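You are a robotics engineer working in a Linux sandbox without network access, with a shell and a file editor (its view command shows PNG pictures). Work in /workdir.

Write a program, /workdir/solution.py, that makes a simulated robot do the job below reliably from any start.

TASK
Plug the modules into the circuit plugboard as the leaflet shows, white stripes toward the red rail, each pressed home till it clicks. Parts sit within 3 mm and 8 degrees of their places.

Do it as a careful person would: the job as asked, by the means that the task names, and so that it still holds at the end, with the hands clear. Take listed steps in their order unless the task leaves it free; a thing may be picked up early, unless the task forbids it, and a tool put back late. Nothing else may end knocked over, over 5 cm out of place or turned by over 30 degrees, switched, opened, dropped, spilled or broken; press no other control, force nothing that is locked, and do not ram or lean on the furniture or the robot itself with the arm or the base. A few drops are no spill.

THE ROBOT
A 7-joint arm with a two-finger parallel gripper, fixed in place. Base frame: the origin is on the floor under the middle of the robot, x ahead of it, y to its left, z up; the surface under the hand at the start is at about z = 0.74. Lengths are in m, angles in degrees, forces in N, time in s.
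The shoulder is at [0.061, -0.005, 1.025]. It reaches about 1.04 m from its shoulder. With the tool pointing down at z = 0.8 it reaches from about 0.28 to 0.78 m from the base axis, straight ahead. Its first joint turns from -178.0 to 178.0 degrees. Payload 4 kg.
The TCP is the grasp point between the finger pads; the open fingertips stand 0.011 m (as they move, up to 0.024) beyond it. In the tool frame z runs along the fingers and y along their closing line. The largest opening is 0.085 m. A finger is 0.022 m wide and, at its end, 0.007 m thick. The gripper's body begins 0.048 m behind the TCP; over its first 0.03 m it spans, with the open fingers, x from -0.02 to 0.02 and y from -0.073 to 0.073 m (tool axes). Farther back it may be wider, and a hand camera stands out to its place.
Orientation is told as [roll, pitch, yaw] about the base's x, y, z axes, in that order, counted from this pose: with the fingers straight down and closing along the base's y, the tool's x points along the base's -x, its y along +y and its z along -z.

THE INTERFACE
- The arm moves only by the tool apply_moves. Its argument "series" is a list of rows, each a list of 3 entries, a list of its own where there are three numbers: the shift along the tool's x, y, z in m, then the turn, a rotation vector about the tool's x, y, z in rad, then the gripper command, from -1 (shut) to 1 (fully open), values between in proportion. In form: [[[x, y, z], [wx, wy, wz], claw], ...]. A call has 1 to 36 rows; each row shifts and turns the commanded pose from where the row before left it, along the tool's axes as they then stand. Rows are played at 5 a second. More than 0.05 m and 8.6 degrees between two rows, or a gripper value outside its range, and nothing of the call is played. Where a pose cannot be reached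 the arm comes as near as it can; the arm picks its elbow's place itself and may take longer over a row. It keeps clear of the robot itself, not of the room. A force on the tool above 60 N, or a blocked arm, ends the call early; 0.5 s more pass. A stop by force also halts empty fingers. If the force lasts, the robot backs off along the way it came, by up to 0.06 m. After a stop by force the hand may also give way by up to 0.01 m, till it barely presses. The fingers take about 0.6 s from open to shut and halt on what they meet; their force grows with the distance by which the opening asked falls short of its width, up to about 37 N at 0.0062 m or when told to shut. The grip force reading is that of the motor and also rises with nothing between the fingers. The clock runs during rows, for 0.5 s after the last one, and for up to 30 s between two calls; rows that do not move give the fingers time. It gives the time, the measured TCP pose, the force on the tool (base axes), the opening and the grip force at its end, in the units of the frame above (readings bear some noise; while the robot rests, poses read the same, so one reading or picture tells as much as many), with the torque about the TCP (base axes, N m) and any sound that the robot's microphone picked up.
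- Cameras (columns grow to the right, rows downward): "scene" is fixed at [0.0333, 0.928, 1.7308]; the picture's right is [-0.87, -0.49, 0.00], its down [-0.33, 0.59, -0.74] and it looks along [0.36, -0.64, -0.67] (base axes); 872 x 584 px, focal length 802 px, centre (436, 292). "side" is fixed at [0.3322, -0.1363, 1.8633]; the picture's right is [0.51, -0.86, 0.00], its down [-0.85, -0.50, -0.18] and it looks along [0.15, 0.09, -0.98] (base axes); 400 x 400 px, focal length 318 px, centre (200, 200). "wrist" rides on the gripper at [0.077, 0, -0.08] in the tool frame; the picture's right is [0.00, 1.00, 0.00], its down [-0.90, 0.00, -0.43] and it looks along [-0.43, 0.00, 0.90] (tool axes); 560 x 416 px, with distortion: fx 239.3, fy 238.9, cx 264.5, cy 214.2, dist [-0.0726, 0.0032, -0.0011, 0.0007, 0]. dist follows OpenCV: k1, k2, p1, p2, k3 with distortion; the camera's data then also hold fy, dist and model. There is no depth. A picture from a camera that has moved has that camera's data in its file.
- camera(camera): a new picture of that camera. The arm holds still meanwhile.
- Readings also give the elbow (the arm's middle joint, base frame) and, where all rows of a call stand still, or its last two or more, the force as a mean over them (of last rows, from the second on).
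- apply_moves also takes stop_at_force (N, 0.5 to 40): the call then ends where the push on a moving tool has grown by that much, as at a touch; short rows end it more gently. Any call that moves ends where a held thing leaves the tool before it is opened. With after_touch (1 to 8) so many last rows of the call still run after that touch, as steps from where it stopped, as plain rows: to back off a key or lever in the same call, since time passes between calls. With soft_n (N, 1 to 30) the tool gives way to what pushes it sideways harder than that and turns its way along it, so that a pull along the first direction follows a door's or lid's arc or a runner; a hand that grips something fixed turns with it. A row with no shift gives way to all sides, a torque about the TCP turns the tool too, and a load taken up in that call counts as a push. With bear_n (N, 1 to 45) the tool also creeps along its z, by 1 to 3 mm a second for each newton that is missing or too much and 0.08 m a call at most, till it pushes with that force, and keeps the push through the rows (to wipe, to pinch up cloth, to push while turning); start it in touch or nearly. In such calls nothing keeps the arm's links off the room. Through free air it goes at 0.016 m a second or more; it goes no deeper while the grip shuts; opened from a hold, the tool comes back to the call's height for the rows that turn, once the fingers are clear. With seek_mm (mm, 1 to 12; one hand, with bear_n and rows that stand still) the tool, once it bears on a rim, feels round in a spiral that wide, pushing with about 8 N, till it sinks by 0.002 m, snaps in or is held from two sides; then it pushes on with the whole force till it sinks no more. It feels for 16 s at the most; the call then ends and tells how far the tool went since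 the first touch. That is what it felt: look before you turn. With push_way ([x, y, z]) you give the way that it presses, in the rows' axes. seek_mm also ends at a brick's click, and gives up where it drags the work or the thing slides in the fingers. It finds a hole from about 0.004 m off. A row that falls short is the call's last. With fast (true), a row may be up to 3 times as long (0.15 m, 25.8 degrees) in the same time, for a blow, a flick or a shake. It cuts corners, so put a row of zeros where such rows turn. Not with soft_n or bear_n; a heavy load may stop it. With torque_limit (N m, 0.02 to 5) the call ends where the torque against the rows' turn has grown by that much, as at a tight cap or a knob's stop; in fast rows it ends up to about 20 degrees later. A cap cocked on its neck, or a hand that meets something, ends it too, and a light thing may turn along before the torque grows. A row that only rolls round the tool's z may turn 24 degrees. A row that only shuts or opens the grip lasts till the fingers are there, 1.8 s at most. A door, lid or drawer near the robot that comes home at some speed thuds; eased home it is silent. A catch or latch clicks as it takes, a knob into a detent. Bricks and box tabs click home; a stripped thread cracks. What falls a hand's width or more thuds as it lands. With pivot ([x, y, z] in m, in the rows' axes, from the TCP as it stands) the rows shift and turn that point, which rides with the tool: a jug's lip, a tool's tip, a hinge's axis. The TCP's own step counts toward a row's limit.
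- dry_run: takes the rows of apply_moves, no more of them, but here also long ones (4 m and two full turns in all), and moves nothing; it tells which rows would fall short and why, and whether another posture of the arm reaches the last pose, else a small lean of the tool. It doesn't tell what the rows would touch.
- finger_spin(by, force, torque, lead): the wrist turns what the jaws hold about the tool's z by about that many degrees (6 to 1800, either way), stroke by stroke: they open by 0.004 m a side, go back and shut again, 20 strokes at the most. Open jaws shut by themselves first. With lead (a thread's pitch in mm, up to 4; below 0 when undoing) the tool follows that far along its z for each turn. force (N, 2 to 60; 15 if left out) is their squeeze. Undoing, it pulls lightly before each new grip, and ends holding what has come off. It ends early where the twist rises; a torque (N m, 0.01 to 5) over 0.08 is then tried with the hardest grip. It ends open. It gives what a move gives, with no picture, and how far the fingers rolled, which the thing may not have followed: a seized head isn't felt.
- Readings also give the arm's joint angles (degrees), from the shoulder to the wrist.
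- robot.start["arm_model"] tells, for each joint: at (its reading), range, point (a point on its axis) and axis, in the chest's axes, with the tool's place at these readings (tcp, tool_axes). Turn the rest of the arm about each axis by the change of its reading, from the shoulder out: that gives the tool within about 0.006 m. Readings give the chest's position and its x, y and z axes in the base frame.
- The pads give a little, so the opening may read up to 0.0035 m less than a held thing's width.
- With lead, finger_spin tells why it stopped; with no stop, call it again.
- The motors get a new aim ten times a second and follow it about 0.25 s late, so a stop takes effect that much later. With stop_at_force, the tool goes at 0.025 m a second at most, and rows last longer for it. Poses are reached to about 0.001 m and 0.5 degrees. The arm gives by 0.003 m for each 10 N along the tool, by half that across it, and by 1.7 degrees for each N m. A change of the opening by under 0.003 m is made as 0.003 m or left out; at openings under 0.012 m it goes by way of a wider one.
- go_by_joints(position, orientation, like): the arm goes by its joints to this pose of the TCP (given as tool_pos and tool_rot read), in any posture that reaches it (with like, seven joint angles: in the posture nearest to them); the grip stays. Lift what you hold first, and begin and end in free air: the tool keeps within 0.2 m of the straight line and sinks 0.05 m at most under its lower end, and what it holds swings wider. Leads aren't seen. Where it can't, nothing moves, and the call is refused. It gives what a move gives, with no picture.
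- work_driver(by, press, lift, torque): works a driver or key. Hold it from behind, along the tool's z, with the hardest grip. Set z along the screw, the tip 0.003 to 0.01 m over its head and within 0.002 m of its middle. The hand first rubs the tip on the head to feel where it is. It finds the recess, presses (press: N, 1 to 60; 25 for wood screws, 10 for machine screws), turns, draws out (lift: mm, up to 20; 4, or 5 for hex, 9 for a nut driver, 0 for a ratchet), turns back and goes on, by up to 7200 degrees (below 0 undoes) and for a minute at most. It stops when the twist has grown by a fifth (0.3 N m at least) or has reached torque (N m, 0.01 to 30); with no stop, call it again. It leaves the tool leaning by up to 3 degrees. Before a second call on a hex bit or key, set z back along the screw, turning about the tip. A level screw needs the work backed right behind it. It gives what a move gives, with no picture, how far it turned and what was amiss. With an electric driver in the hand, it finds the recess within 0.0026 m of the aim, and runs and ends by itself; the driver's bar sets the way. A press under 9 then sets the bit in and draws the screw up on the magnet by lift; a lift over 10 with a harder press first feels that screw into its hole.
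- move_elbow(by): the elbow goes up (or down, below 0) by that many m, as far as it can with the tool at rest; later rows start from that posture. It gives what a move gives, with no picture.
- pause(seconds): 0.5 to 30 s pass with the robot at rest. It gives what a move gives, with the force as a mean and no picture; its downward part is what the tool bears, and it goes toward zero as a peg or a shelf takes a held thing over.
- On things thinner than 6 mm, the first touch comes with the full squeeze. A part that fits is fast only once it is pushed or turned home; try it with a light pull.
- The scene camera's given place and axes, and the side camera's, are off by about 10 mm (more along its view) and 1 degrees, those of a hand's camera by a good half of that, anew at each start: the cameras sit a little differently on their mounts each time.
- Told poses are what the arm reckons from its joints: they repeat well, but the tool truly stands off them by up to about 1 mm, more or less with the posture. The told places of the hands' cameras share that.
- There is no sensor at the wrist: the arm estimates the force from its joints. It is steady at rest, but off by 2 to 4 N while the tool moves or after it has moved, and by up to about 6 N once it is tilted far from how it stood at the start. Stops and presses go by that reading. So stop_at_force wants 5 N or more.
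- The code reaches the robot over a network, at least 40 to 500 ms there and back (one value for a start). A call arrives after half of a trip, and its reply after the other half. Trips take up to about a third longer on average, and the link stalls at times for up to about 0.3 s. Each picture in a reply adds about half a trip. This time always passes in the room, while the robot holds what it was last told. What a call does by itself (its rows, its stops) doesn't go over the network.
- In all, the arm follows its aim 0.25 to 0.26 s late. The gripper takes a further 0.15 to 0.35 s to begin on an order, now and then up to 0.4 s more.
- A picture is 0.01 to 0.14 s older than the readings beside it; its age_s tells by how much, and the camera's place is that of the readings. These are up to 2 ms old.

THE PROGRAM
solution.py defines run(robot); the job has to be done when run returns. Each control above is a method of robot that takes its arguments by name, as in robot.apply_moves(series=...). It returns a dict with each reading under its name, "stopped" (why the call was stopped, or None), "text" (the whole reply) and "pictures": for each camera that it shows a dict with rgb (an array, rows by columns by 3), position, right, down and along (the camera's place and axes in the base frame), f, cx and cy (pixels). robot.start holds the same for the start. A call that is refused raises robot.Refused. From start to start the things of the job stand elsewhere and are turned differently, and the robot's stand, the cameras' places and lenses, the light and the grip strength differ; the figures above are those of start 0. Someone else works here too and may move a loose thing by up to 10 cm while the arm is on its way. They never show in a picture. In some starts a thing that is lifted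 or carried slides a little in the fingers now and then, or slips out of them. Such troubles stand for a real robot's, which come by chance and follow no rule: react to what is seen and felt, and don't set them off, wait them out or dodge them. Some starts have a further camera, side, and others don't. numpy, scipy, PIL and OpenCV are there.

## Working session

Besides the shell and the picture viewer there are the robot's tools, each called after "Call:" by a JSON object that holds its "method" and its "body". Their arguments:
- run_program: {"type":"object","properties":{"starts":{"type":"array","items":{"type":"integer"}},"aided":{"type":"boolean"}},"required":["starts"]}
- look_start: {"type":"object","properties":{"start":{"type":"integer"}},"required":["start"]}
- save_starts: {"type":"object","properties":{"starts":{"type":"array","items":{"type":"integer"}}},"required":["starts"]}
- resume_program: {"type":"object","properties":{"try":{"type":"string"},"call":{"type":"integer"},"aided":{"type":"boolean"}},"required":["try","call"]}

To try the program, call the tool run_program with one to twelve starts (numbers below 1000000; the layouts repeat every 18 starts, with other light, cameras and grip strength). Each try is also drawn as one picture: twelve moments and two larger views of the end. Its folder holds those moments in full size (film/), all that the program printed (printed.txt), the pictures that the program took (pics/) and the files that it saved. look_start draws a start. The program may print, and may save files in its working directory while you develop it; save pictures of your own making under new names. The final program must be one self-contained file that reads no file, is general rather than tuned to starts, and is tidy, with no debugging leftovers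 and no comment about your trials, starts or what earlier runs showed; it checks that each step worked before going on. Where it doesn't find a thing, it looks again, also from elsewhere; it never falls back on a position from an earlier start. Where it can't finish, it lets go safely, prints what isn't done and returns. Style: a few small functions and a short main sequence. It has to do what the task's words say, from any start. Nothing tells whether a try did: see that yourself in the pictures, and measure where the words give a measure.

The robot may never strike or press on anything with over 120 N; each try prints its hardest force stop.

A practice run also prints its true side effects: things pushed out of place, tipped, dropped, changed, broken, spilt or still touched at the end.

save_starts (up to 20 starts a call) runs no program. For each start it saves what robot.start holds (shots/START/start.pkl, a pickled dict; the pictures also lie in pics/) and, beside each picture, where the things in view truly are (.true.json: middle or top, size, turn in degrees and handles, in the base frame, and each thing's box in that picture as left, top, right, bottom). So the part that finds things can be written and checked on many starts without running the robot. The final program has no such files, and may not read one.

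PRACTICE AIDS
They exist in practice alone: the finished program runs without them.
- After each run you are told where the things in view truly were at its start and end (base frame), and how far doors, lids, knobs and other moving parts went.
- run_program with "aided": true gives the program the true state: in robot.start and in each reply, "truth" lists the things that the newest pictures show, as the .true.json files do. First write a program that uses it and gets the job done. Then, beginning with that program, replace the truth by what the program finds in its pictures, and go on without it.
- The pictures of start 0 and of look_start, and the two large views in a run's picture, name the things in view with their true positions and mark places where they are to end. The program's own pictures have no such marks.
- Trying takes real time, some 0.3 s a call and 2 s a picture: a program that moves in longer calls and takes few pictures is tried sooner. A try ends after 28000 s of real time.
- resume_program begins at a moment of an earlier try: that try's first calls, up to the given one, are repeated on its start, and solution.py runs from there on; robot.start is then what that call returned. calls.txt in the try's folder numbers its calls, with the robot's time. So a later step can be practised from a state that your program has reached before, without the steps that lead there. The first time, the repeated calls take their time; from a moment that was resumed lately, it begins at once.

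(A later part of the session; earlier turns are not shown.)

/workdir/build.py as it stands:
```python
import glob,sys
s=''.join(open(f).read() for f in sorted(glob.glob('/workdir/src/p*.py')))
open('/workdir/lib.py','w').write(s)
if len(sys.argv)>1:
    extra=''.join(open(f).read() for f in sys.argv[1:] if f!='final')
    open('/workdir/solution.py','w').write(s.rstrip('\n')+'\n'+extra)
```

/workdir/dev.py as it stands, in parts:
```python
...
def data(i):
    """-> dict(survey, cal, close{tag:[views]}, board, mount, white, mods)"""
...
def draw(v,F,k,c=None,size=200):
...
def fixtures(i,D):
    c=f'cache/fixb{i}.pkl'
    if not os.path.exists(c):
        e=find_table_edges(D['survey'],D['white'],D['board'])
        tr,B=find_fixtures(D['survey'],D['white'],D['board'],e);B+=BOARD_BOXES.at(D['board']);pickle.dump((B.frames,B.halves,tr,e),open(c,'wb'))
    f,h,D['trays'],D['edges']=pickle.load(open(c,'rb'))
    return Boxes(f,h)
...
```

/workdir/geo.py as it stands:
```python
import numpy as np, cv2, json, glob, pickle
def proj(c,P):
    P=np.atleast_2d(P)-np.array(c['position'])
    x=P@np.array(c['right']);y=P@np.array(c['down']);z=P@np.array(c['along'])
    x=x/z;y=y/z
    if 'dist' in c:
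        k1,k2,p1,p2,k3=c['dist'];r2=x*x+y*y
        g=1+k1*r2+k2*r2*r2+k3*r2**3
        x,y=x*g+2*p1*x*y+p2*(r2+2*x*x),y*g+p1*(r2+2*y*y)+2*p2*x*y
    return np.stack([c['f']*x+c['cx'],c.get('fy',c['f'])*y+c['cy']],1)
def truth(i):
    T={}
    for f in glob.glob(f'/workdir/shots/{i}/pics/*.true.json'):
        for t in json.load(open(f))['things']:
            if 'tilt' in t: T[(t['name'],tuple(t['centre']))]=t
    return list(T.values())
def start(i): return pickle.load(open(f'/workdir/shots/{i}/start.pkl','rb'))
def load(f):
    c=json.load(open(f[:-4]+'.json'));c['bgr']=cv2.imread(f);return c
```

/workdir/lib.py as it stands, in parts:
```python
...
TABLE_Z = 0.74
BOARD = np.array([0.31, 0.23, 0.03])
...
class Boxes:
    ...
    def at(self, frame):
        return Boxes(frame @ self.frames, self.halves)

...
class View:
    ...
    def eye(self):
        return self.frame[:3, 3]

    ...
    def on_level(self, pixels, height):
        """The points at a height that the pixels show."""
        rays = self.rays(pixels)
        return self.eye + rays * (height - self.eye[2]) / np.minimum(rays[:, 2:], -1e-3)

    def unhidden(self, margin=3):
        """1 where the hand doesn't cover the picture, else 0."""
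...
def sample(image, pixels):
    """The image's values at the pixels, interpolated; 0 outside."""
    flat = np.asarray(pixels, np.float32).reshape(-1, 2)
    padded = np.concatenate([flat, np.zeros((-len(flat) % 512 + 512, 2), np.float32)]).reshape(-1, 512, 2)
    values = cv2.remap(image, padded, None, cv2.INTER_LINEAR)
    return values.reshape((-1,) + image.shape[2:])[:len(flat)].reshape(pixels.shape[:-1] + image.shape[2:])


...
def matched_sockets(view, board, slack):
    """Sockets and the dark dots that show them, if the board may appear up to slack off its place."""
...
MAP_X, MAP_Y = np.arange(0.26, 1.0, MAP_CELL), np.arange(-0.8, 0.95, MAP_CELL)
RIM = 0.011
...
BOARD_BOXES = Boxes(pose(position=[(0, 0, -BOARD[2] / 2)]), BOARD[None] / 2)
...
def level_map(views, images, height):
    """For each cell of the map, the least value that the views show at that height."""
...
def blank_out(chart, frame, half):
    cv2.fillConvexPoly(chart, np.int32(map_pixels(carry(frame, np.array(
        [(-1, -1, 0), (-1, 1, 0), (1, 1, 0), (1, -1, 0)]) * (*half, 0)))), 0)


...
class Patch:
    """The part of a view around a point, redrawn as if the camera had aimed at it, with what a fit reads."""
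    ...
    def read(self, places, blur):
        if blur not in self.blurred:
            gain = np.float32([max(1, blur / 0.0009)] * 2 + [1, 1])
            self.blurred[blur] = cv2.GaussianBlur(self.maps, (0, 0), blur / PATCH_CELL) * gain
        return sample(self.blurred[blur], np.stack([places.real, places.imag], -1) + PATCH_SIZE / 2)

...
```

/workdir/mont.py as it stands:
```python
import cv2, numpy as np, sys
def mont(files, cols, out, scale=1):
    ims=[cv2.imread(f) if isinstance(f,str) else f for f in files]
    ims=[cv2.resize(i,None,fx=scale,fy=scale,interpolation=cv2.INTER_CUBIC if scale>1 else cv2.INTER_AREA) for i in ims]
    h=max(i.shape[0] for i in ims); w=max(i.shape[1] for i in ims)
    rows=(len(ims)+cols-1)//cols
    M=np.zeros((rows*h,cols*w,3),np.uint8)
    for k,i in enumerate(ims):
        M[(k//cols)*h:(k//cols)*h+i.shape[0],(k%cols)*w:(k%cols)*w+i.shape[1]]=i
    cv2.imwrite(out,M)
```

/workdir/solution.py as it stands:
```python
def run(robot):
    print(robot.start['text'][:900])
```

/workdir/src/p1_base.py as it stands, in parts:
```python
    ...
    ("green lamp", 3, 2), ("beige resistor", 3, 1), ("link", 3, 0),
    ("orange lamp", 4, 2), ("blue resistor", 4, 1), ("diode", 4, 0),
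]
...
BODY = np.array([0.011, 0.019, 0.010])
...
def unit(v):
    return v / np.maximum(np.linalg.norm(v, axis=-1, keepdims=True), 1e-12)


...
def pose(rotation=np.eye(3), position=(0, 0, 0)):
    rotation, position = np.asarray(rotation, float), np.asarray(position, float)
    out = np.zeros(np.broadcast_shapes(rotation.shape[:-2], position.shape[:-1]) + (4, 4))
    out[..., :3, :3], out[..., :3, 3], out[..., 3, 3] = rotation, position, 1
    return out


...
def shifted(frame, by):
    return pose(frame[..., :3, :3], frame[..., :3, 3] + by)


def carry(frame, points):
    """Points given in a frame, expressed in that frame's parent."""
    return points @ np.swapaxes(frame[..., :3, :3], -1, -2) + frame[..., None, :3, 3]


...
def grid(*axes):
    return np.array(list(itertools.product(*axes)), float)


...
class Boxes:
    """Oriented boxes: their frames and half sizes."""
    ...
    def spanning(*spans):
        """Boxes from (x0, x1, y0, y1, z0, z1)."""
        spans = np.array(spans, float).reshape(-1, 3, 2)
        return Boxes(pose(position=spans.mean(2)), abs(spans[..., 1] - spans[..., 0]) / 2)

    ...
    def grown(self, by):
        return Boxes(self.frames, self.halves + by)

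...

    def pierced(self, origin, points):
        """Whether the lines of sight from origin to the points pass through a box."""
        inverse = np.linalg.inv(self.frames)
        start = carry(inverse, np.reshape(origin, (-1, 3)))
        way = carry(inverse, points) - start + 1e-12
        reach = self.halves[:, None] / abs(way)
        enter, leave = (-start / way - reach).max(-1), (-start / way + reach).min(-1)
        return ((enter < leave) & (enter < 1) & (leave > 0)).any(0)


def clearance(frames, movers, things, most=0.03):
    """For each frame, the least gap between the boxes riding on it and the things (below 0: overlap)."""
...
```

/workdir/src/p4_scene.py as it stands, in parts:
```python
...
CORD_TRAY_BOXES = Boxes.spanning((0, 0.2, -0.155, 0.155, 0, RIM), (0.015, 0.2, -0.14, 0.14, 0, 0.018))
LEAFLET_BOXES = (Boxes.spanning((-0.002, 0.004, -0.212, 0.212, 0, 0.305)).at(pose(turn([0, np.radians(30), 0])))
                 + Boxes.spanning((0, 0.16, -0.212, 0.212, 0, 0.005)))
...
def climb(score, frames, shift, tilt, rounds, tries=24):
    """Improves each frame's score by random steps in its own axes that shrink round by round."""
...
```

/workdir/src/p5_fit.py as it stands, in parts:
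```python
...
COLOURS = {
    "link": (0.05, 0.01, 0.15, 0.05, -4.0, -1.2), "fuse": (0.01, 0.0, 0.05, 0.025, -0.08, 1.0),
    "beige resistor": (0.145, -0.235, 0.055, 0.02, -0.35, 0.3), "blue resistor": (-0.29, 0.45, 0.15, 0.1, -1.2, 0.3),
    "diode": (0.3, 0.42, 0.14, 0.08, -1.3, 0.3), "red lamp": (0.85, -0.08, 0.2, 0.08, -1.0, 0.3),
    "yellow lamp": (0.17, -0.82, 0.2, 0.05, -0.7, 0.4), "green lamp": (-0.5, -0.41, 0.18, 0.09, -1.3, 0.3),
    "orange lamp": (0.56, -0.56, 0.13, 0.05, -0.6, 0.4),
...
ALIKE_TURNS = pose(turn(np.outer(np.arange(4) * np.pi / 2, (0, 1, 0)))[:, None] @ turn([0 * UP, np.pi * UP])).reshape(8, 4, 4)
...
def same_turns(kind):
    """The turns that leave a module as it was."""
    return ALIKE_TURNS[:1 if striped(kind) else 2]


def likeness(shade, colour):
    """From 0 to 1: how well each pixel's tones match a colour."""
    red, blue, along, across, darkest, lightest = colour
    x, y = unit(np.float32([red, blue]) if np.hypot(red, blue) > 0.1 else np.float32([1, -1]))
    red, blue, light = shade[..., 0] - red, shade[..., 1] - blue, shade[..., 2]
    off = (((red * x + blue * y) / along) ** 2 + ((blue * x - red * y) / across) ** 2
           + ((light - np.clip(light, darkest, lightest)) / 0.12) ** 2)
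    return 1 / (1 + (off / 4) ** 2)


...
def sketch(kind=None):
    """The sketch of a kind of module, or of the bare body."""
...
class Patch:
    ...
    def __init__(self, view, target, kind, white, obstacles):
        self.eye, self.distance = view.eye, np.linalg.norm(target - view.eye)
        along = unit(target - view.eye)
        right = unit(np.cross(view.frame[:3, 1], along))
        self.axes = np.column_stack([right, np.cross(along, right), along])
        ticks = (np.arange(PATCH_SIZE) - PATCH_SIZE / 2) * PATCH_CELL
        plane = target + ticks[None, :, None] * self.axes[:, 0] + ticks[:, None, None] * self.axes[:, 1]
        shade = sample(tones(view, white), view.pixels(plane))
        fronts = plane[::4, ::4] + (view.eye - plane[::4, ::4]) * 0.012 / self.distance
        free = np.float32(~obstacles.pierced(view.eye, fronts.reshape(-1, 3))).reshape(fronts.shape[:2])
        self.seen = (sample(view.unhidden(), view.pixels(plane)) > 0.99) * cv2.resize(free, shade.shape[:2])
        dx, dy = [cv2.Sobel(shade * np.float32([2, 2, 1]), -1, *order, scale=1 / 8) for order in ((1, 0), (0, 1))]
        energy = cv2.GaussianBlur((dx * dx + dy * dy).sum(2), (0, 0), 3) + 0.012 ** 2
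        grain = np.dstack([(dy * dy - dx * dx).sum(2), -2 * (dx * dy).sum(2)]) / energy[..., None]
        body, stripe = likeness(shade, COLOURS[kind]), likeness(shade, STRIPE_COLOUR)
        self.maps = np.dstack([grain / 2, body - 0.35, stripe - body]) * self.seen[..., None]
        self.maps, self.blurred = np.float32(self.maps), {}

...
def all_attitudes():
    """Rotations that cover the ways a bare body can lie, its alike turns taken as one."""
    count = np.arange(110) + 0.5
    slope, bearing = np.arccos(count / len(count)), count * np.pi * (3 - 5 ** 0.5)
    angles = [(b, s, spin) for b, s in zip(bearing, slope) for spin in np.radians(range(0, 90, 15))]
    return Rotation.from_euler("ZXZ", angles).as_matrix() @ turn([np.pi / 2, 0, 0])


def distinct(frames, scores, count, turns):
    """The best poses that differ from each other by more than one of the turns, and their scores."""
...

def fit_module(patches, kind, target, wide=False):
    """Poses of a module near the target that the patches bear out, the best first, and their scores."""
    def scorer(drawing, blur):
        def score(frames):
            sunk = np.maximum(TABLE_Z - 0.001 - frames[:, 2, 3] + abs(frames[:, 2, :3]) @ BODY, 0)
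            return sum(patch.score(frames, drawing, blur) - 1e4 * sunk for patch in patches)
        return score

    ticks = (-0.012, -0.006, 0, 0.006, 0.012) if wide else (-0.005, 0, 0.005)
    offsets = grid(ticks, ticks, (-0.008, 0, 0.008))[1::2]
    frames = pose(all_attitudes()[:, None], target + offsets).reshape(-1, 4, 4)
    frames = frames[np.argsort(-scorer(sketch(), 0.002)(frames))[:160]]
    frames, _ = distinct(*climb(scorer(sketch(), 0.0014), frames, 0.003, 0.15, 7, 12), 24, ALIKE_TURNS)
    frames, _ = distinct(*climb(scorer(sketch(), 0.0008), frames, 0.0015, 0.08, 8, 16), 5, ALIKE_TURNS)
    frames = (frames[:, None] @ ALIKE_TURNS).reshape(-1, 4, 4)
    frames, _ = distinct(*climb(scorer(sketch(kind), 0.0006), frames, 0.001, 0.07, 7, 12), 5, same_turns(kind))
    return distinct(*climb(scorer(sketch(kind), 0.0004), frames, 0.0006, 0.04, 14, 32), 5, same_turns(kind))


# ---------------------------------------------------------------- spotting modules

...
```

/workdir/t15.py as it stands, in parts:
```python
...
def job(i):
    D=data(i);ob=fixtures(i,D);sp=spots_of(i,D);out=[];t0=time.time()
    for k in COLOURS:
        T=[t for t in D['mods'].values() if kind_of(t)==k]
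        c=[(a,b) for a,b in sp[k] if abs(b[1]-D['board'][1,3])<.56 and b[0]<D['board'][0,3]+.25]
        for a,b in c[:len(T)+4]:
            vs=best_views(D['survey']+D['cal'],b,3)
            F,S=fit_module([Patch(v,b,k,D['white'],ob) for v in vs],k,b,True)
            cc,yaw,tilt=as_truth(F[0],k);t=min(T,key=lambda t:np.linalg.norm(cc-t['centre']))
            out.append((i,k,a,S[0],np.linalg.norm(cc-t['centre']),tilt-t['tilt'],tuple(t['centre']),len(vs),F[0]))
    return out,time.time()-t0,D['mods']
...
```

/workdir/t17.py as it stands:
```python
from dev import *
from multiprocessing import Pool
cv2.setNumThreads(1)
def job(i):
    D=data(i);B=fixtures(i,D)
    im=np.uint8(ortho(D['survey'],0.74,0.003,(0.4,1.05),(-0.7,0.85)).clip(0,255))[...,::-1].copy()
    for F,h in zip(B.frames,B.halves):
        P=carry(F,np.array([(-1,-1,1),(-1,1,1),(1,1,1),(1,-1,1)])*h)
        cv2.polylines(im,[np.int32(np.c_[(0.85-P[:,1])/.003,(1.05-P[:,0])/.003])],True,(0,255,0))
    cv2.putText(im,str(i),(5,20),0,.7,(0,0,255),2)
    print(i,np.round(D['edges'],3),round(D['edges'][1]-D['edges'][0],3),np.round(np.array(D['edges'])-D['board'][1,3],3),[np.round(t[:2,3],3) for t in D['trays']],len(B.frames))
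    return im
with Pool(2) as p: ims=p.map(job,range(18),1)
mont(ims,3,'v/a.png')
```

View /workdir/v/a.png

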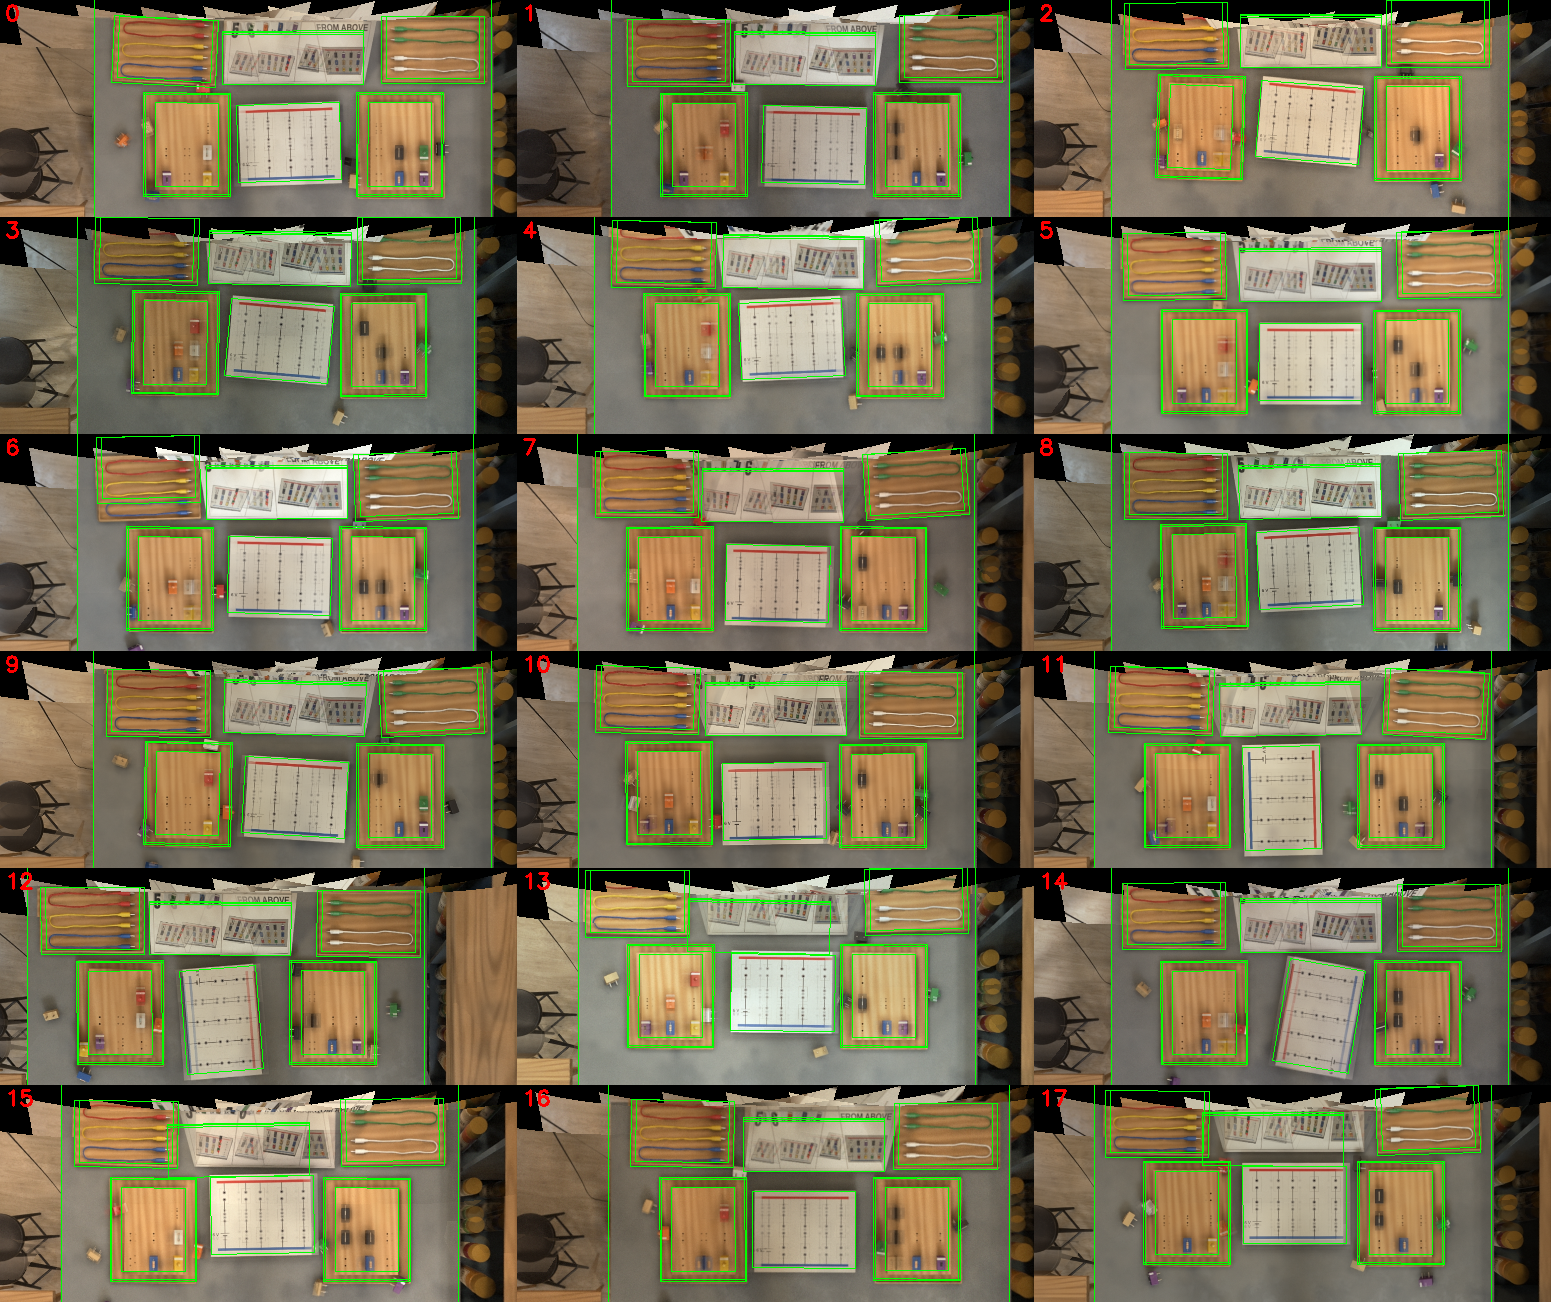

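```bash
cd /workdir && python3 - <<'E'
import glob
f=glob.glob('src/p4*')[0]
s=open(f).read()
s=s.replace('''def level_map(views, images, height):
    """For each cell of the map, the least value that the views show at that height."""''','''def level_map(views, images, height, board):
    """For each cell of the map, the least value that the views show at that height; 0 if the board hides it."""''')
s=s.replace('''        pixels = view.pixels(cells)
        steep = unit(view.eye - cells)[..., 2] > 0.68
        least = np.where(steep & (sample(view.unhidden(), pixels) > 0.99), np.minimum(least, sample(image, pixels)), least)
''','''        seen = unit(view.eye - cells)[..., 2] > 0.68
        pixels = view.pixels(cells[seen])
        hidden = (sample(view.unhidden(), pixels) < 0.99) | BOARD_BOXES.at(board).grown(0.002).pierced(view.eye, cells[seen])
        least[seen] = np.minimum(least[seen], np.where(hidden, np.inf, sample(image, pixels)))
''')
s=s.replace("for shade in shades], TABLE_Z + RIM)","for shade in shades], TABLE_Z + RIM, board)")
s=s.replace("for shade in shades], TABLE_Z + 0.004)\n    blank_out(paper, board, BOARD[:2] / 2 + 0.004)\n","for shade in shades], TABLE_Z + 0.004, board)\n")
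s=s.replace('''    wood[:, MAP_X < leaflet[0, 3] - 0.1] = 0
''','''    wood[:, MAP_X < leaflet[0, 3] - 0.1] = 0
    wood = cv2.morphologyEx(wood, cv2.MORPH_CLOSE, np.ones((1, 13), np.uint8))
''')
open(f,'w').write(s)
E
python3 build.py; rm cache/fixb*; sed -i 's/^    print(i.*$//' t17.py; python3 t17.py
```

```text
(no output)
```

View /workdir/v/a.png

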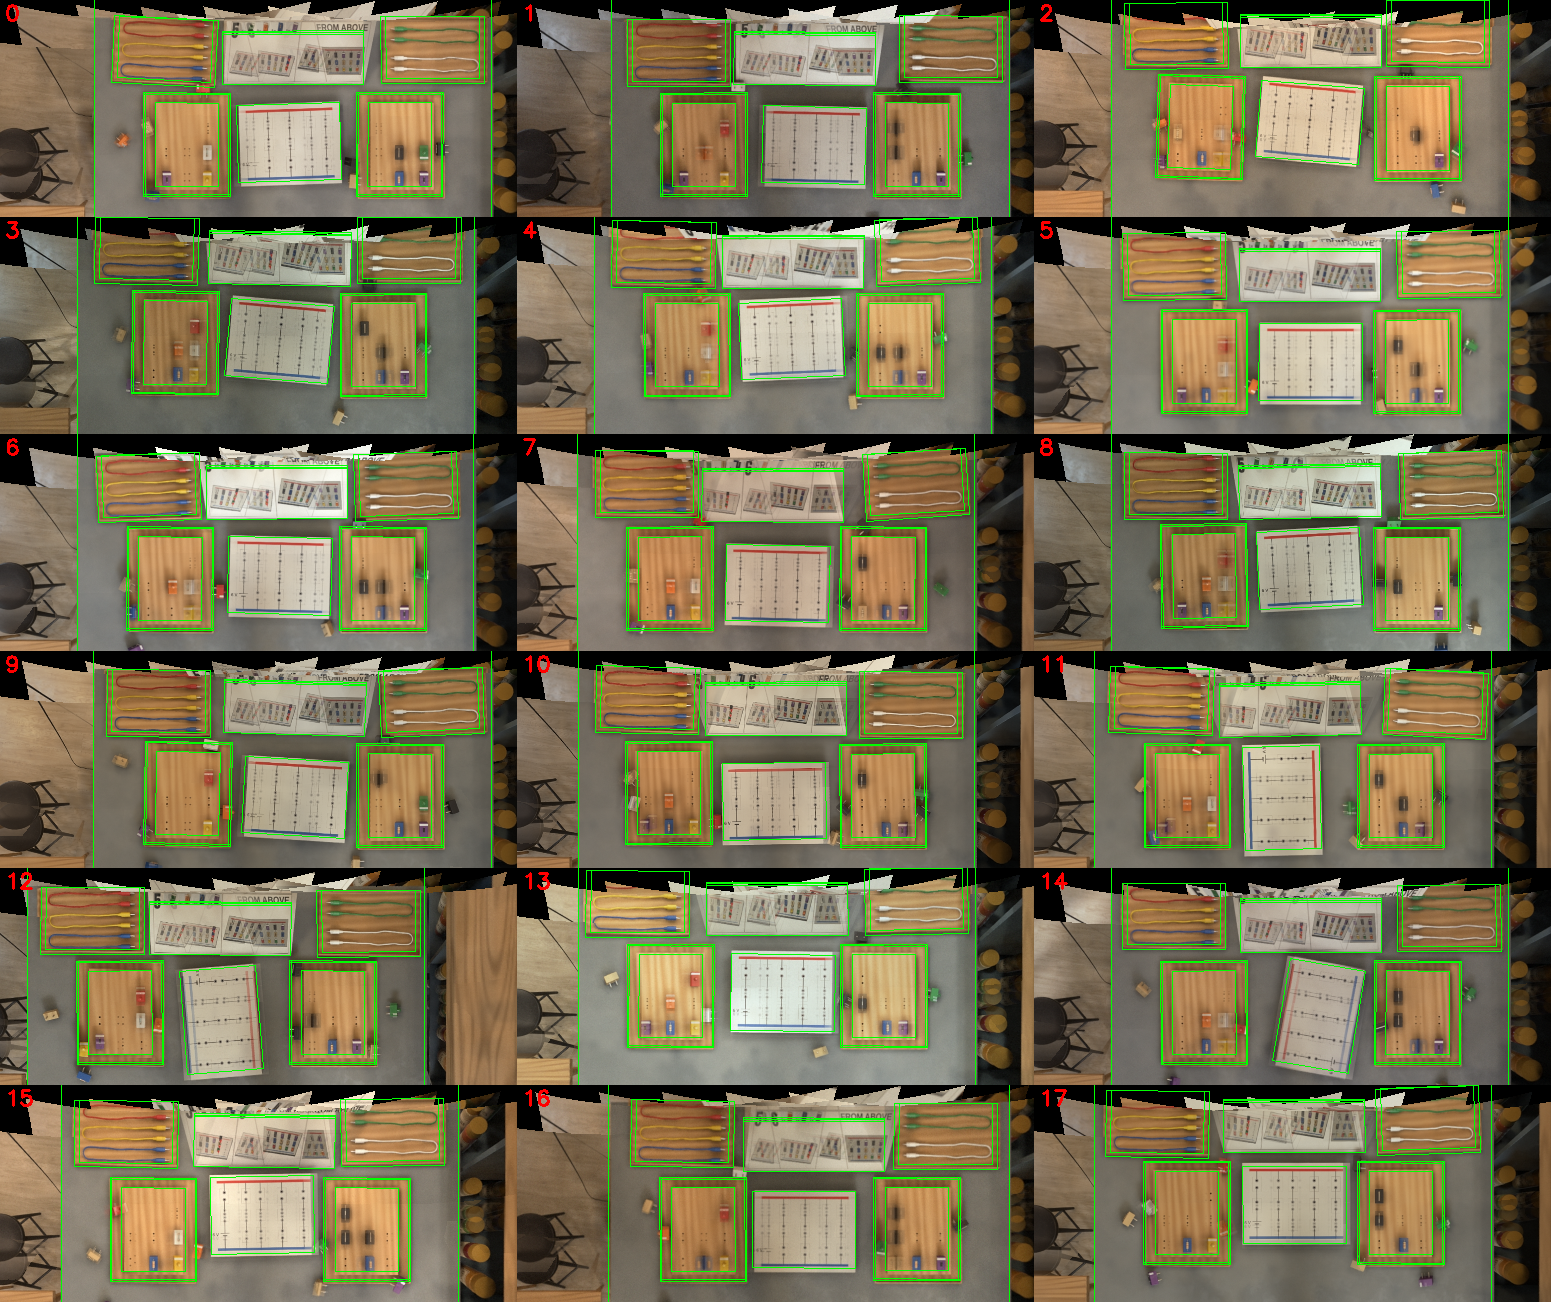

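```bash
cd /workdir && cat t11.py; ls src
```

```text
from dev import *
import sys
from multiprocessing import Pool
cv2.setNumThreads(1)
def job(i):
    D=data(i);ob=fixtures(i,D);out=[];rng=np.random.default_rng(i)
    for tag,vs in D['close'].items():
        t=D['mods'].get(tag)
        if t is None: continue
        if not any(tt['name']==t['name'] and tt['centre']==t['centre'] for tt in vs[-1].truth): continue
        k=kind_of(t);c=min((b for a,b in spots_of(i,D)[k]),key=lambda b:np.linalg.norm((b-body_centre(t))[:2]))
        t0=time.time()
        P=[Patch(v,c,k,D['white'],ob) for v in vs]
        F,S=fit_module(P,k,c)
        cc,yaw,tilt=as_truth(F[0],k)
        m=360 if striped(k) else 180
        dy=(yaw-t["yaw"]+m/2)%m-m/2 if abs(F[0][2,0])<.85 else 0
        alt=[s for f,s in zip(F,S) if min(apart(f,F[0])[1],999 if striped(k) else apart(f,F[0]@ALIKE_TURNS[1])[1])>25]
        out.append(dict(i=i,k=k,t=t,F=F[0],S=S[0],alt=(alt+[0])[0],d=cc-t['centre'],dy=dy,dt=tilt-t['tilt'],time=time.time()-t0,ims=[draw(v,F[0],k) for v in vs],tag=tag))
    return out
if __name__=='__main__':
    with Pool(2) as p: R=sum(p.map(job,[int(a) for a in sys.argv[1:]] or range(18),1),[])
    pickle.dump(R,open('cache/fits.pkl','wb'))
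    ims=[];good=[]
    for r in R:
        bad=np.linalg.norm(r['d'])>.003 or abs(r['dt'])>5 or abs(r['dy'])>6
        if not bad: good.append([*r['d']*1000,r['dy'],r['dt'],r['S'],r['S']-r['alt']])
        if bad or r['S']-r['alt']<8:
            print('BAD' if bad else 'low',r['i'],r['k'],r['t']['yaw'],r['t']['tilt'],(r['d']*1000).round(1),round(r['dy']),round(r['dt']),round(r['S']),round(r['S']-r['alt']))
            if bad: ims+=(r['ims']*3)[:3]
    good=np.array(good);print(len(good),len(R),good.mean(0).round(2),good.std(0).round(2),good[:,5].min(),np.mean([r['time'] for r in R]))
    if ims: mont(ims[:54],9,'v/a.png')
p1_base.py
p2_arm.py
p3_cam.py
p4_scene.py
p5_fit.py
```

```bash
cd /workdir && cp -r src src_bak1 && python3 - <<'E'
f='src/p1_base.py'
s=open(f).read()
s=s.replace('''    def pierced(self, origin, points):''','''    def near(self, point, radius):
        keep = self.depths(point[None])[:, 0] > -radius
        return Boxes(self.frames[keep], self.halves[keep])

    def depths(self, points):
        """How deep each point lies in each box (below 0: outside)."""
        depth = self.halves[:, None] - abs(carry(np.linalg.inv(self.frames), points))
        return np.minimum(np.minimum(depth[..., 0], depth[..., 1]), depth[..., 2])

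    def pierced(self, origin, points):''')
open(f,'w').write(s)
f='src/p4_scene.py'
s=open(f).read()
s=s.replace("Boxes.spanning((-0.002, 0.004, -0.212, 0.212, 0, 0.305))","Boxes.spanning((-0.002, 0.03, -0.212, 0.212, 0, 0.305))")
open(f,'w').write(s)
f='src/p5_fit.py'
s=open(f).read()
s=s.replace('''def likeness(shade, colour):
    """From 0 to 1: how well each pixel's tones match a colour."""''','''def likeness(shade, colour, shadow=0.0):
    """From 0 to 1: how well each pixel's tones match a colour that may lie in so deep a shadow."""''')
s=s.replace("np.clip(light, darkest, lightest)","np.clip(light, darkest - shadow, lightest)")
s=s.replace('''        self.maps = np.dstack([grain / 2, body - 0.35, stripe - body]) * self.seen[..., None]
''','''        foreign = 1 - likeness(shade, COLOURS[kind], shadow=0.7)
        self.maps = np.dstack([grain / 2, 0.65 * body - 0.35 * foreign, stripe - body]) * self.seen[..., None]
''')
a=s.index('def fit_module');b=s.index('# ---------------------------------------------------------------- spotting')
s=s[:a]+'''def fit_module(patches, kind, target, solids):
    """Poses of a module near the target that the patches bear out, the best first, and their scores."""
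    solids, probes = solids.near(target, 0.05), grid(*[(-1, 1)] * 3) * BODY

    def scorer(drawing, blur):
        def score(frames):
            depths = solids.depths(carry(frames, probes).reshape(-1, 3)).max(0, initial=0).reshape(len(frames), -1)
            sunk = np.maximum(depths - 0.0015, 0).sum(1)
            return sum(patch.score(frames, drawing, blur) - 3e3 * sunk for patch in patches)
        return score

    ticks = (-0.012, -0.006, 0, 0.006, 0.012)
    frames = pose(all_attitudes()[:, None], target + grid(ticks, ticks, (-0.008, 0, 0.008))[1::2]).reshape(-1, 4, 4)
    frames = frames[np.argsort(-scorer(sketch(), 0.002)(frames))[:160]]
    frames, _ = distinct(*climb(scorer(sketch(), 0.0014), frames, 0.003, 0.15, 7, 12), 24, ALIKE_TURNS)
    frames, _ = distinct(*climb(scorer(sketch(), 0.0008), frames, 0.0015, 0.08, 8, 16), 5, ALIKE_TURNS)
    frames = (frames[:, None] @ ALIKE_TURNS).reshape(-1, 4, 4)
    frames, _ = distinct(*climb(scorer(sketch(kind), 0.0006), frames, 0.001, 0.07, 7, 12), 5, same_turns(kind))
    return distinct(*climb(scorer(sketch(kind), 0.0004), frames, 0.0006, 0.04, 14, 32), 5, same_turns(kind))


'''+s[b:]
open(f,'w').write(s)
E
python3 build.py; rm cache/fixb* cache/spots*; sed -i 's/fit_module(P,k,c)/fit_module(P,k,c,ob)/' t11.py; sed -i 's/,k,b,True)/,k,b,ob)/' t15.py; time python3 t11.py
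```

```text
BAD 2 beige resistor 89.0 0 [-0.6 -1.3  0.3] -1 5 654 61
BAD 6 link -90.0 0 [-1.4 -0.4  0.4] 0 5 635 65
BAD 9 green lamp 90.0 0 [-0.7  0.7  0.2] -1 5 648 167
BAD 16 beige resistor 90.0 0 [ 0.7  1.2 -0.3] 1 6 559 27
BAD 17 yellow lamp -90.0 0 [-0.5 -0.9 -0.1] -1 7 614 146
176 181 [ -0.3   -0.05   0.09  -0.02   1.09 604.18 119.08] [ 0.53  0.62  0.45  0.34  1.65 70.79 48.22] 347.9795532222956 1.3815970210080648
real	2m48.501s
user	5m12.906s
sys	0m16.341s
```

```bash
cd /workdir && cp cache/sv.pkl cache/sv_old.pkl; time python3 t15.py
```

```text
0 41s lin 437/324 fus 581/411 bei 387/270 blu 471/242 dio 500/0 red 504/0 yel 535/205 gre 603/0 ora 232/0 imprecise 1
1 39s lin 411/256 fus 449/409 bei 307/212 blu 456/127 dio 380/0 red 549/0 yel 500/0 gre 412/0 ora 456/0 imprecise 0
2 37s lin 238/0 fus 639/376 bei 360/257 blu 471/336 dio 473/0 red 573/0 yel 576/195 gre 601/0 ora 491/0 imprecise 0
3 41s lin 474/240 fus 636/379 bei 440/254 blu 531/306 dio 571/0 red 585/0 yel 544/0 gre 527/0 ora 603/0 imprecise 0
4 42s lin 309/242 fus 602/367 bei 408/297 blu 423/220 dio 501/0 red 543/0 yel 556/167 gre 475/0 ora 530/0 imprecise 0
5 36s lin 361/185 fus 569/335 bei 416/243 blu 413/236 dio 514/0 red 566/0 yel 539/0 gre 507/0 ora 448/0 imprecise 1
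6 46s lin 288/208 fus 601/257 bei 402/247 blu 456/228 dio 487/0 red 521/0 yel 541/186 gre 562/0 ora 513/0 imprecise 0
7 38s lin 427/176 fus 589/421 bei 473/204 blu 470/129 dio 560/0 red 501/0 yel 555/0 gre 548/0 ora 520/0 imprecise 0
8 49s lin 425/381 fus 657/418 bei 267/327* blu 484/245 dio 586/0 red 567/0 yel 536/175 gre 589/0 ora 516/0 imprecise 0
9 40s lin 338/260 fus 586/401 bei 313/275 blu 497/106 dio 447/0 red 560/0 yel 547/0 gre 620/0 ora 524/0 imprecise 0
10 44s lin 480/298 fus 636/454 bei 463/244 blu 444/150 dio 599/0 red 517/264 yel 573/0 gre 559/0 ora 575/0 imprecise 0
11 48s lin 486/343 fus 604/422 bei 433/296 blu 465/288 dio 582/0 red 610/264 yel 562/0 gre 560/0 ora 557/0 imprecise 0
12 52s lin 421/291 fus 603/419 bei 410/206 blu 396/181 dio 571/0 red 582/204 yel 512/0 gre 547/0 ora 564/0 imprecise 1
13 44s lin 418/123 fus 482/336 bei 343/311 blu 505/261 dio 591/0 red 561/0 yel 544/161 gre 519/0 ora 520/96 imprecise 0
14 52s lin 448/211 fus 601/390 bei 343/215 blu 422/135 dio 529/0 red 579/195 yel 528/0 gre 504/0 ora 509/0 imprecise 0
15 49s lin 467/301 fus 551/393 bei 419/215 blu 442/184 dio 391/0 red 563/0 yel 552/162 gre 499/0 ora 537/0 imprecise 1
16 43s lin 366/141 fus 461/360 bei 296/221 blu 413/160 dio 363/0 red 512/0 yel 499/0 gre 551/0 ora 253/0 imprecise 3
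17 46s lin 438/134 fus 537/340 bei 462/266 blu 500/193 dio 511/0 red 515/0 yel 519/196 gre 551/0 ora 557/0 imprecise 0
real	6m36.935s
user	12m12.044s
sys	0m41.444s
```

```bash
cd /workdir && cat > t18.py <<'E'
from dev import *
R=pickle.load(open('cache/sv.pkl','rb'))
def best_views(views,c,n):
    q=[unit(v.eye-c)[2]**2/np.linalg.norm(v.eye-c)*sample(v.unhidden(),v.pixels(c+grid(*[(-.015,.015)]*2,[0]))).mean()**2 for v in views]
    return [views[j] for j in np.argsort(q)[::-1][:n] if q[j]>0]
sel=[]
for out,t,M in R:
    for (n,c),m in M.items():
        o=max([o for o in out if o[6]==c and o[4]<.02],key=lambda o:o[3],default=None)
        if o is None: print('missing',out[0][0],n);continue
        if o[3]<310 or o[4]>.003 or abs(o[5])>12: sel.append((o,'T'))
fa=sorted([o for out,t,M in R for o in out if o[4]>.025],key=lambda o:-o[3]+100*(o[1]=='fuse'))[:10]
sel+=[(o,'F') for o in fa]
ims=[]
for o,tag in sorted(sel,key=lambda s:s[0][0]):
    D=data(o[0]);ob=fixtures(o[0],D)
    gap=clearance(o[8][None],Boxes(np.eye(4)[None],BODY[None]),ob)[0]
    for v in best_views(D['survey']+D['cal'],o[8][:3,3],3):
        im=draw(v,o[8],o[1],size=170);cv2.putText(im,f'{tag}{o[0]} {o[1][:4]} {o[3]:.0f} d{o[4]*1000:.0f} g{gap*1000:.0f}',(2,12),0,.4,(0,255,255));ims.append(im)
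mont(ims,9,'v/a.png')
E
python3 t18.py
```

```text
(no output)
```

View /workdir/v/a.png

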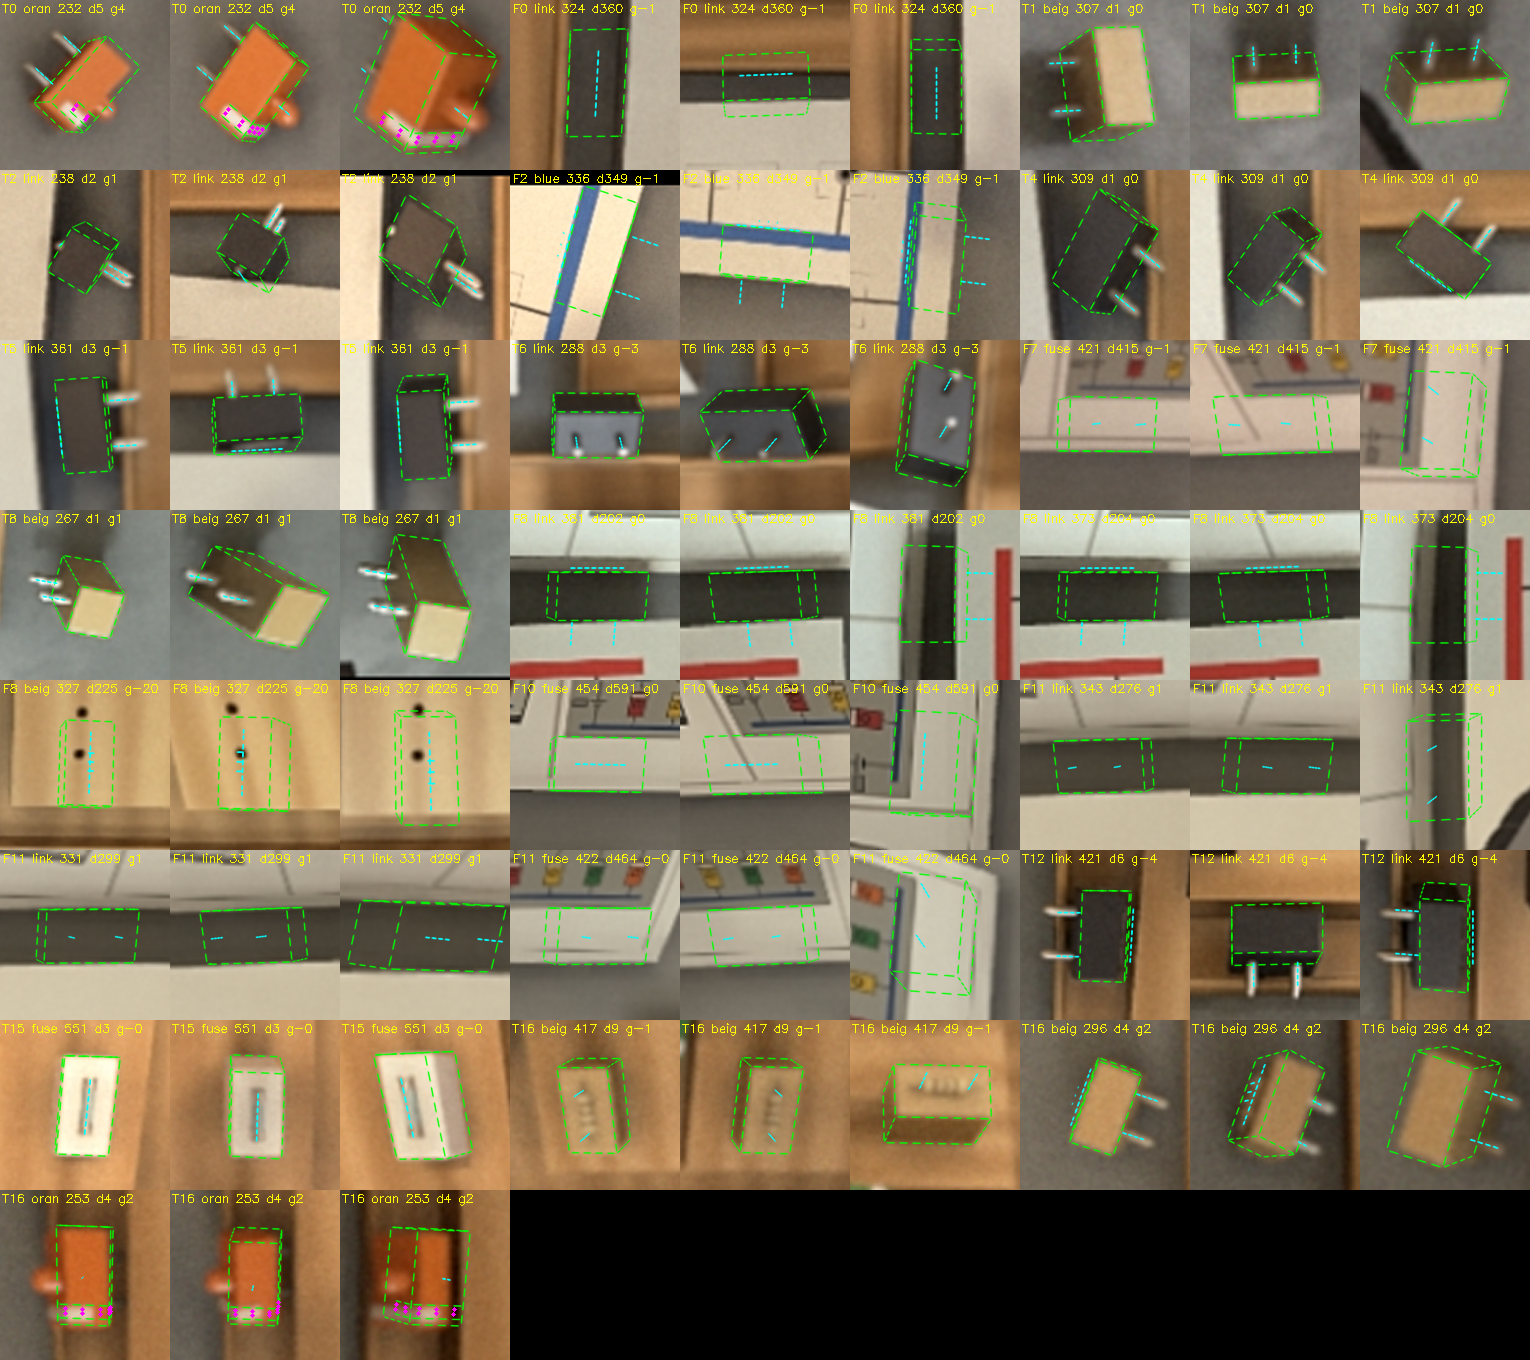

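```bash
cd /workdir && cat > t19.py <<'E'
from dev import *
from multiprocessing import Pool
cv2.setNumThreads(1)
R=pickle.load(open('cache/sv.pkl','rb'))
def best_views(views,c,n):
    q=[unit(v.eye-c)[2]**2/np.linalg.norm(v.eye-c)*sample(v.unhidden(),v.pixels(c+grid(*[(-.015,.015)]*2,[0]))).mean()**2 for v in views]
    return [views[j] for j in np.argsort(q)[::-1][:n] if q[j]>0]
def job(i):
    out,t,M=R[i];D=data(i);ob=fixtures(i,D);res=[]
    for o in out:
        F=o[8];c=F[:3,3];P=[Patch(v,c,o[1],D['white'],ob) for v in best_views(D['survey']+D['cal'],c,3)]
        ax=F[:3,:3].T;ax=ax[abs(ax[:,2])<.8];ax=unit(ax*[1,1,0])
        Fs=np.concatenate([F[None],shifted(F,ax*.008),shifted(F,-ax*.008)])
        S=sum(p.score(Fs,sketch(o[1]),.0004) for p in P)
        res.append((i,o[1],o[4],o[6],S[0],S[0]-S[1:].max(),clearance(F[None],Boxes(np.eye(4)[None],BODY[None]),ob)[0]))
    # residuals
    rs=[]
    for v in D['survey']+D['cal']:
        s,d=matched_sockets(v,D['board'],.004)
        if len(d)>6: rs.append(np.linalg.norm((v.on_level(d,.77)-carry(D['board'],s)).mean(0))*1000)
    return res,np.round(rs,1)
with Pool(2) as p: Q=p.map(job,range(18),1)
for i,q in enumerate(Q): print(i,q[1])
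Q=sum([q[0] for q in Q],[])
best={}
for q in Q:
    if q[2]<.012 and q[4]>best.get((q[0],q[3]),[0]*5)[4]: best[q[0],q[3]]=q
print('true',[(q[0],q[1][:4],round(q[4]),round(q[5])) for q in sorted(best.values(),key=lambda q:q[5])[:14]])
print('false',[(q[0],q[1][:4],round(q[4]),round(q[5]),round(q[6]*1000)) for q in sorted([q for q in Q if q[2]>.025],key=lambda q:-q[5])[:14]])
E
python3 t19.py
```

```text
0 [0.5 0.4 0.6 0.6 0.5 0.5 0.5 0.5 0.5]
1 [0.4 0.4 0.6 0.6 0.4 0.6 0.4 0.4 0.4]
2 [0.5 0.4 0.6 0.4 0.3 0.5 0.4 0.3 0.3]
3 [0.5 0.3 0.3 0.4 0.1 0.3 0.4 0.1 0.3]
4 [0.5 0.2 0.2 0.3 0.2 0.3 0.2 0.2 0.2]
5 [0.3 0.2 0.3 0.2 0.3 0.4 0.2 0.2 0.2]
6 [0.3 0.3 0.2 0.4 0.3 0.3 0.3 0.1 0.2]
7 [0.1 0.1 0.2 0.3 0.2 0.1 0.5 0.1 0.3 0.2]
8 [0.3 0.2 0.3 0.2 0.1 0.2 0.2 0.1 0.3]
9 [0.3 0.3 0.3 0.6 0.3 0.3 0.3 0.3 0.3]
10 [0.4 0.3 0.3 0.3 0.6 0.5 0.3 0.3 0.3 0.4 0.4]
11 [0.2 0.1 0.2 0.1 0.1 0.  0.1 0.  0.1]
12 [0.3 0.2 0.5 0.4 0.3 0.6 0.2 0.1 0.1]
13 [0.1 0.1 0.2 0.3 0.2 0.1 0.1 0.2 0.1 0. ]
14 [0.  0.2 0.2 0.3 0.2 0.1 0.2 0.3 0.3]
15 [0.2 0.1 0.1 0.4 0.1 0.1 0.2 0.1 0.2 0.3]
16 [0.2 0.3 0.3 0.4 0.2 0.2 0.2 0.3 0.4]
17 [0.2 0.1 0.2 0.2 0.1 0.1 0.1 0.1 0.1 0.1]
true [(16, 'beig', 417, 125), (16, 'oran', 253, 125), (13, 'link', 417, 155), (1, 'gree', 407, 157), (16, 'beig', 257, 160), (6, 'link', 287, 161), (9, 'link', 334, 164), (4, 'link', 308, 165), (9, 'beig', 313, 166), (2, 'link', 238, 176), (7, 'beig', 473, 176), (5, 'beig', 415, 179), (16, 'diod', 420, 186), (0, 'oran', 305, 188)]
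false [(17, 'beig', 280, 202, -21), (6, 'link', 142, 142, -2), (0, 'yell', 197, 138, -16), (9, 'fuse', 372, 135, -1), (9, 'beig', 222, 122, -21), (1, 'link', 254, 117, -3), (12, 'beig', 154, 116, -18), (0, 'beig', 251, 115, -22), (16, 'link', 99, 110, -2), (4, 'fuse', 184, 108, -15), (17, 'yell', 214, 107, -15), (14, 'beig', 203, 106, -22), (1, 'beig', 188, 104, -18), (8, 'beig', 276, 104, -22)]
```

```bash
cd /workdir && cat > t20.py <<'E'
from dev import *
R=pickle.load(open('cache/fits.pkl','rb'));ims=[]
for i,k in((16,'orange lamp'),(16,'beige resistor'),(0,'orange lamp')):
    D=data(i);r=max([r for r in R if r['i']==i and r['k']==k],key=lambda r:r['F'][1,3]);F=r['F'];row=[]
    for j,v in enumerate(D['survey']):
        if sample(v.unhidden(),v.pixels(F[:3,3][None]))[0]>.9 and unit(v.eye-F[:3,3])[2]>.6:
            im=draw(v,F,k);cv2.putText(im,f'{i} v{j} {v.eye.round(2)}',(2,12),0,.4,(0,255,255));row.append(im)
    ims+=(row+[0*im]*7)[:7]
mont(ims,7,'v/a.png')
E
python3 t20.py; grep -n -i "stop\|touch" runs/010_start16/printed.txt runs/008_start0/printed.txt | head; head -40 runs/010_start16/calls.txt
```

```text
1 0.2 s dry_run
2 6.1 s apply_moves
3 7.2 s apply_moves
4 7.5 s camera
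5 8.1 s dry_run
6 10.7 s apply_moves
7 12.5 s apply_moves
8 12.9 s camera
9 13.4 s dry_run
10 15.3 s apply_moves
11 16.4 s apply_moves
12 16.9 s camera
13 17.4 s dry_run
14 19.3 s apply_moves
15 20.4 s apply_moves
16 20.7 s camera
17 21.2 s dry_run
18 23.9 s apply_moves
19 25.7 s apply_moves
20 26.0 s camera
21 26.6 s dry_run
22 28.7 s apply_moves
23 29.8 s apply_moves
24 30.1 s camera
25 30.7 s dry_run
26 32.6 s apply_moves
27 33.7 s apply_moves
28 34.1 s camera
29 34.7 s dry_run
30 37.6 s apply_moves
31 39.5 s apply_moves
32 39.8 s camera
33 40.4 s dry_run
34 42.2 s apply_moves
35 43.3 s apply_moves
36 43.7 s camera
37 44.3 s dry_run
38 46.1 s apply_moves
39 47.2 s apply_moves
40 47.6 s camera
```

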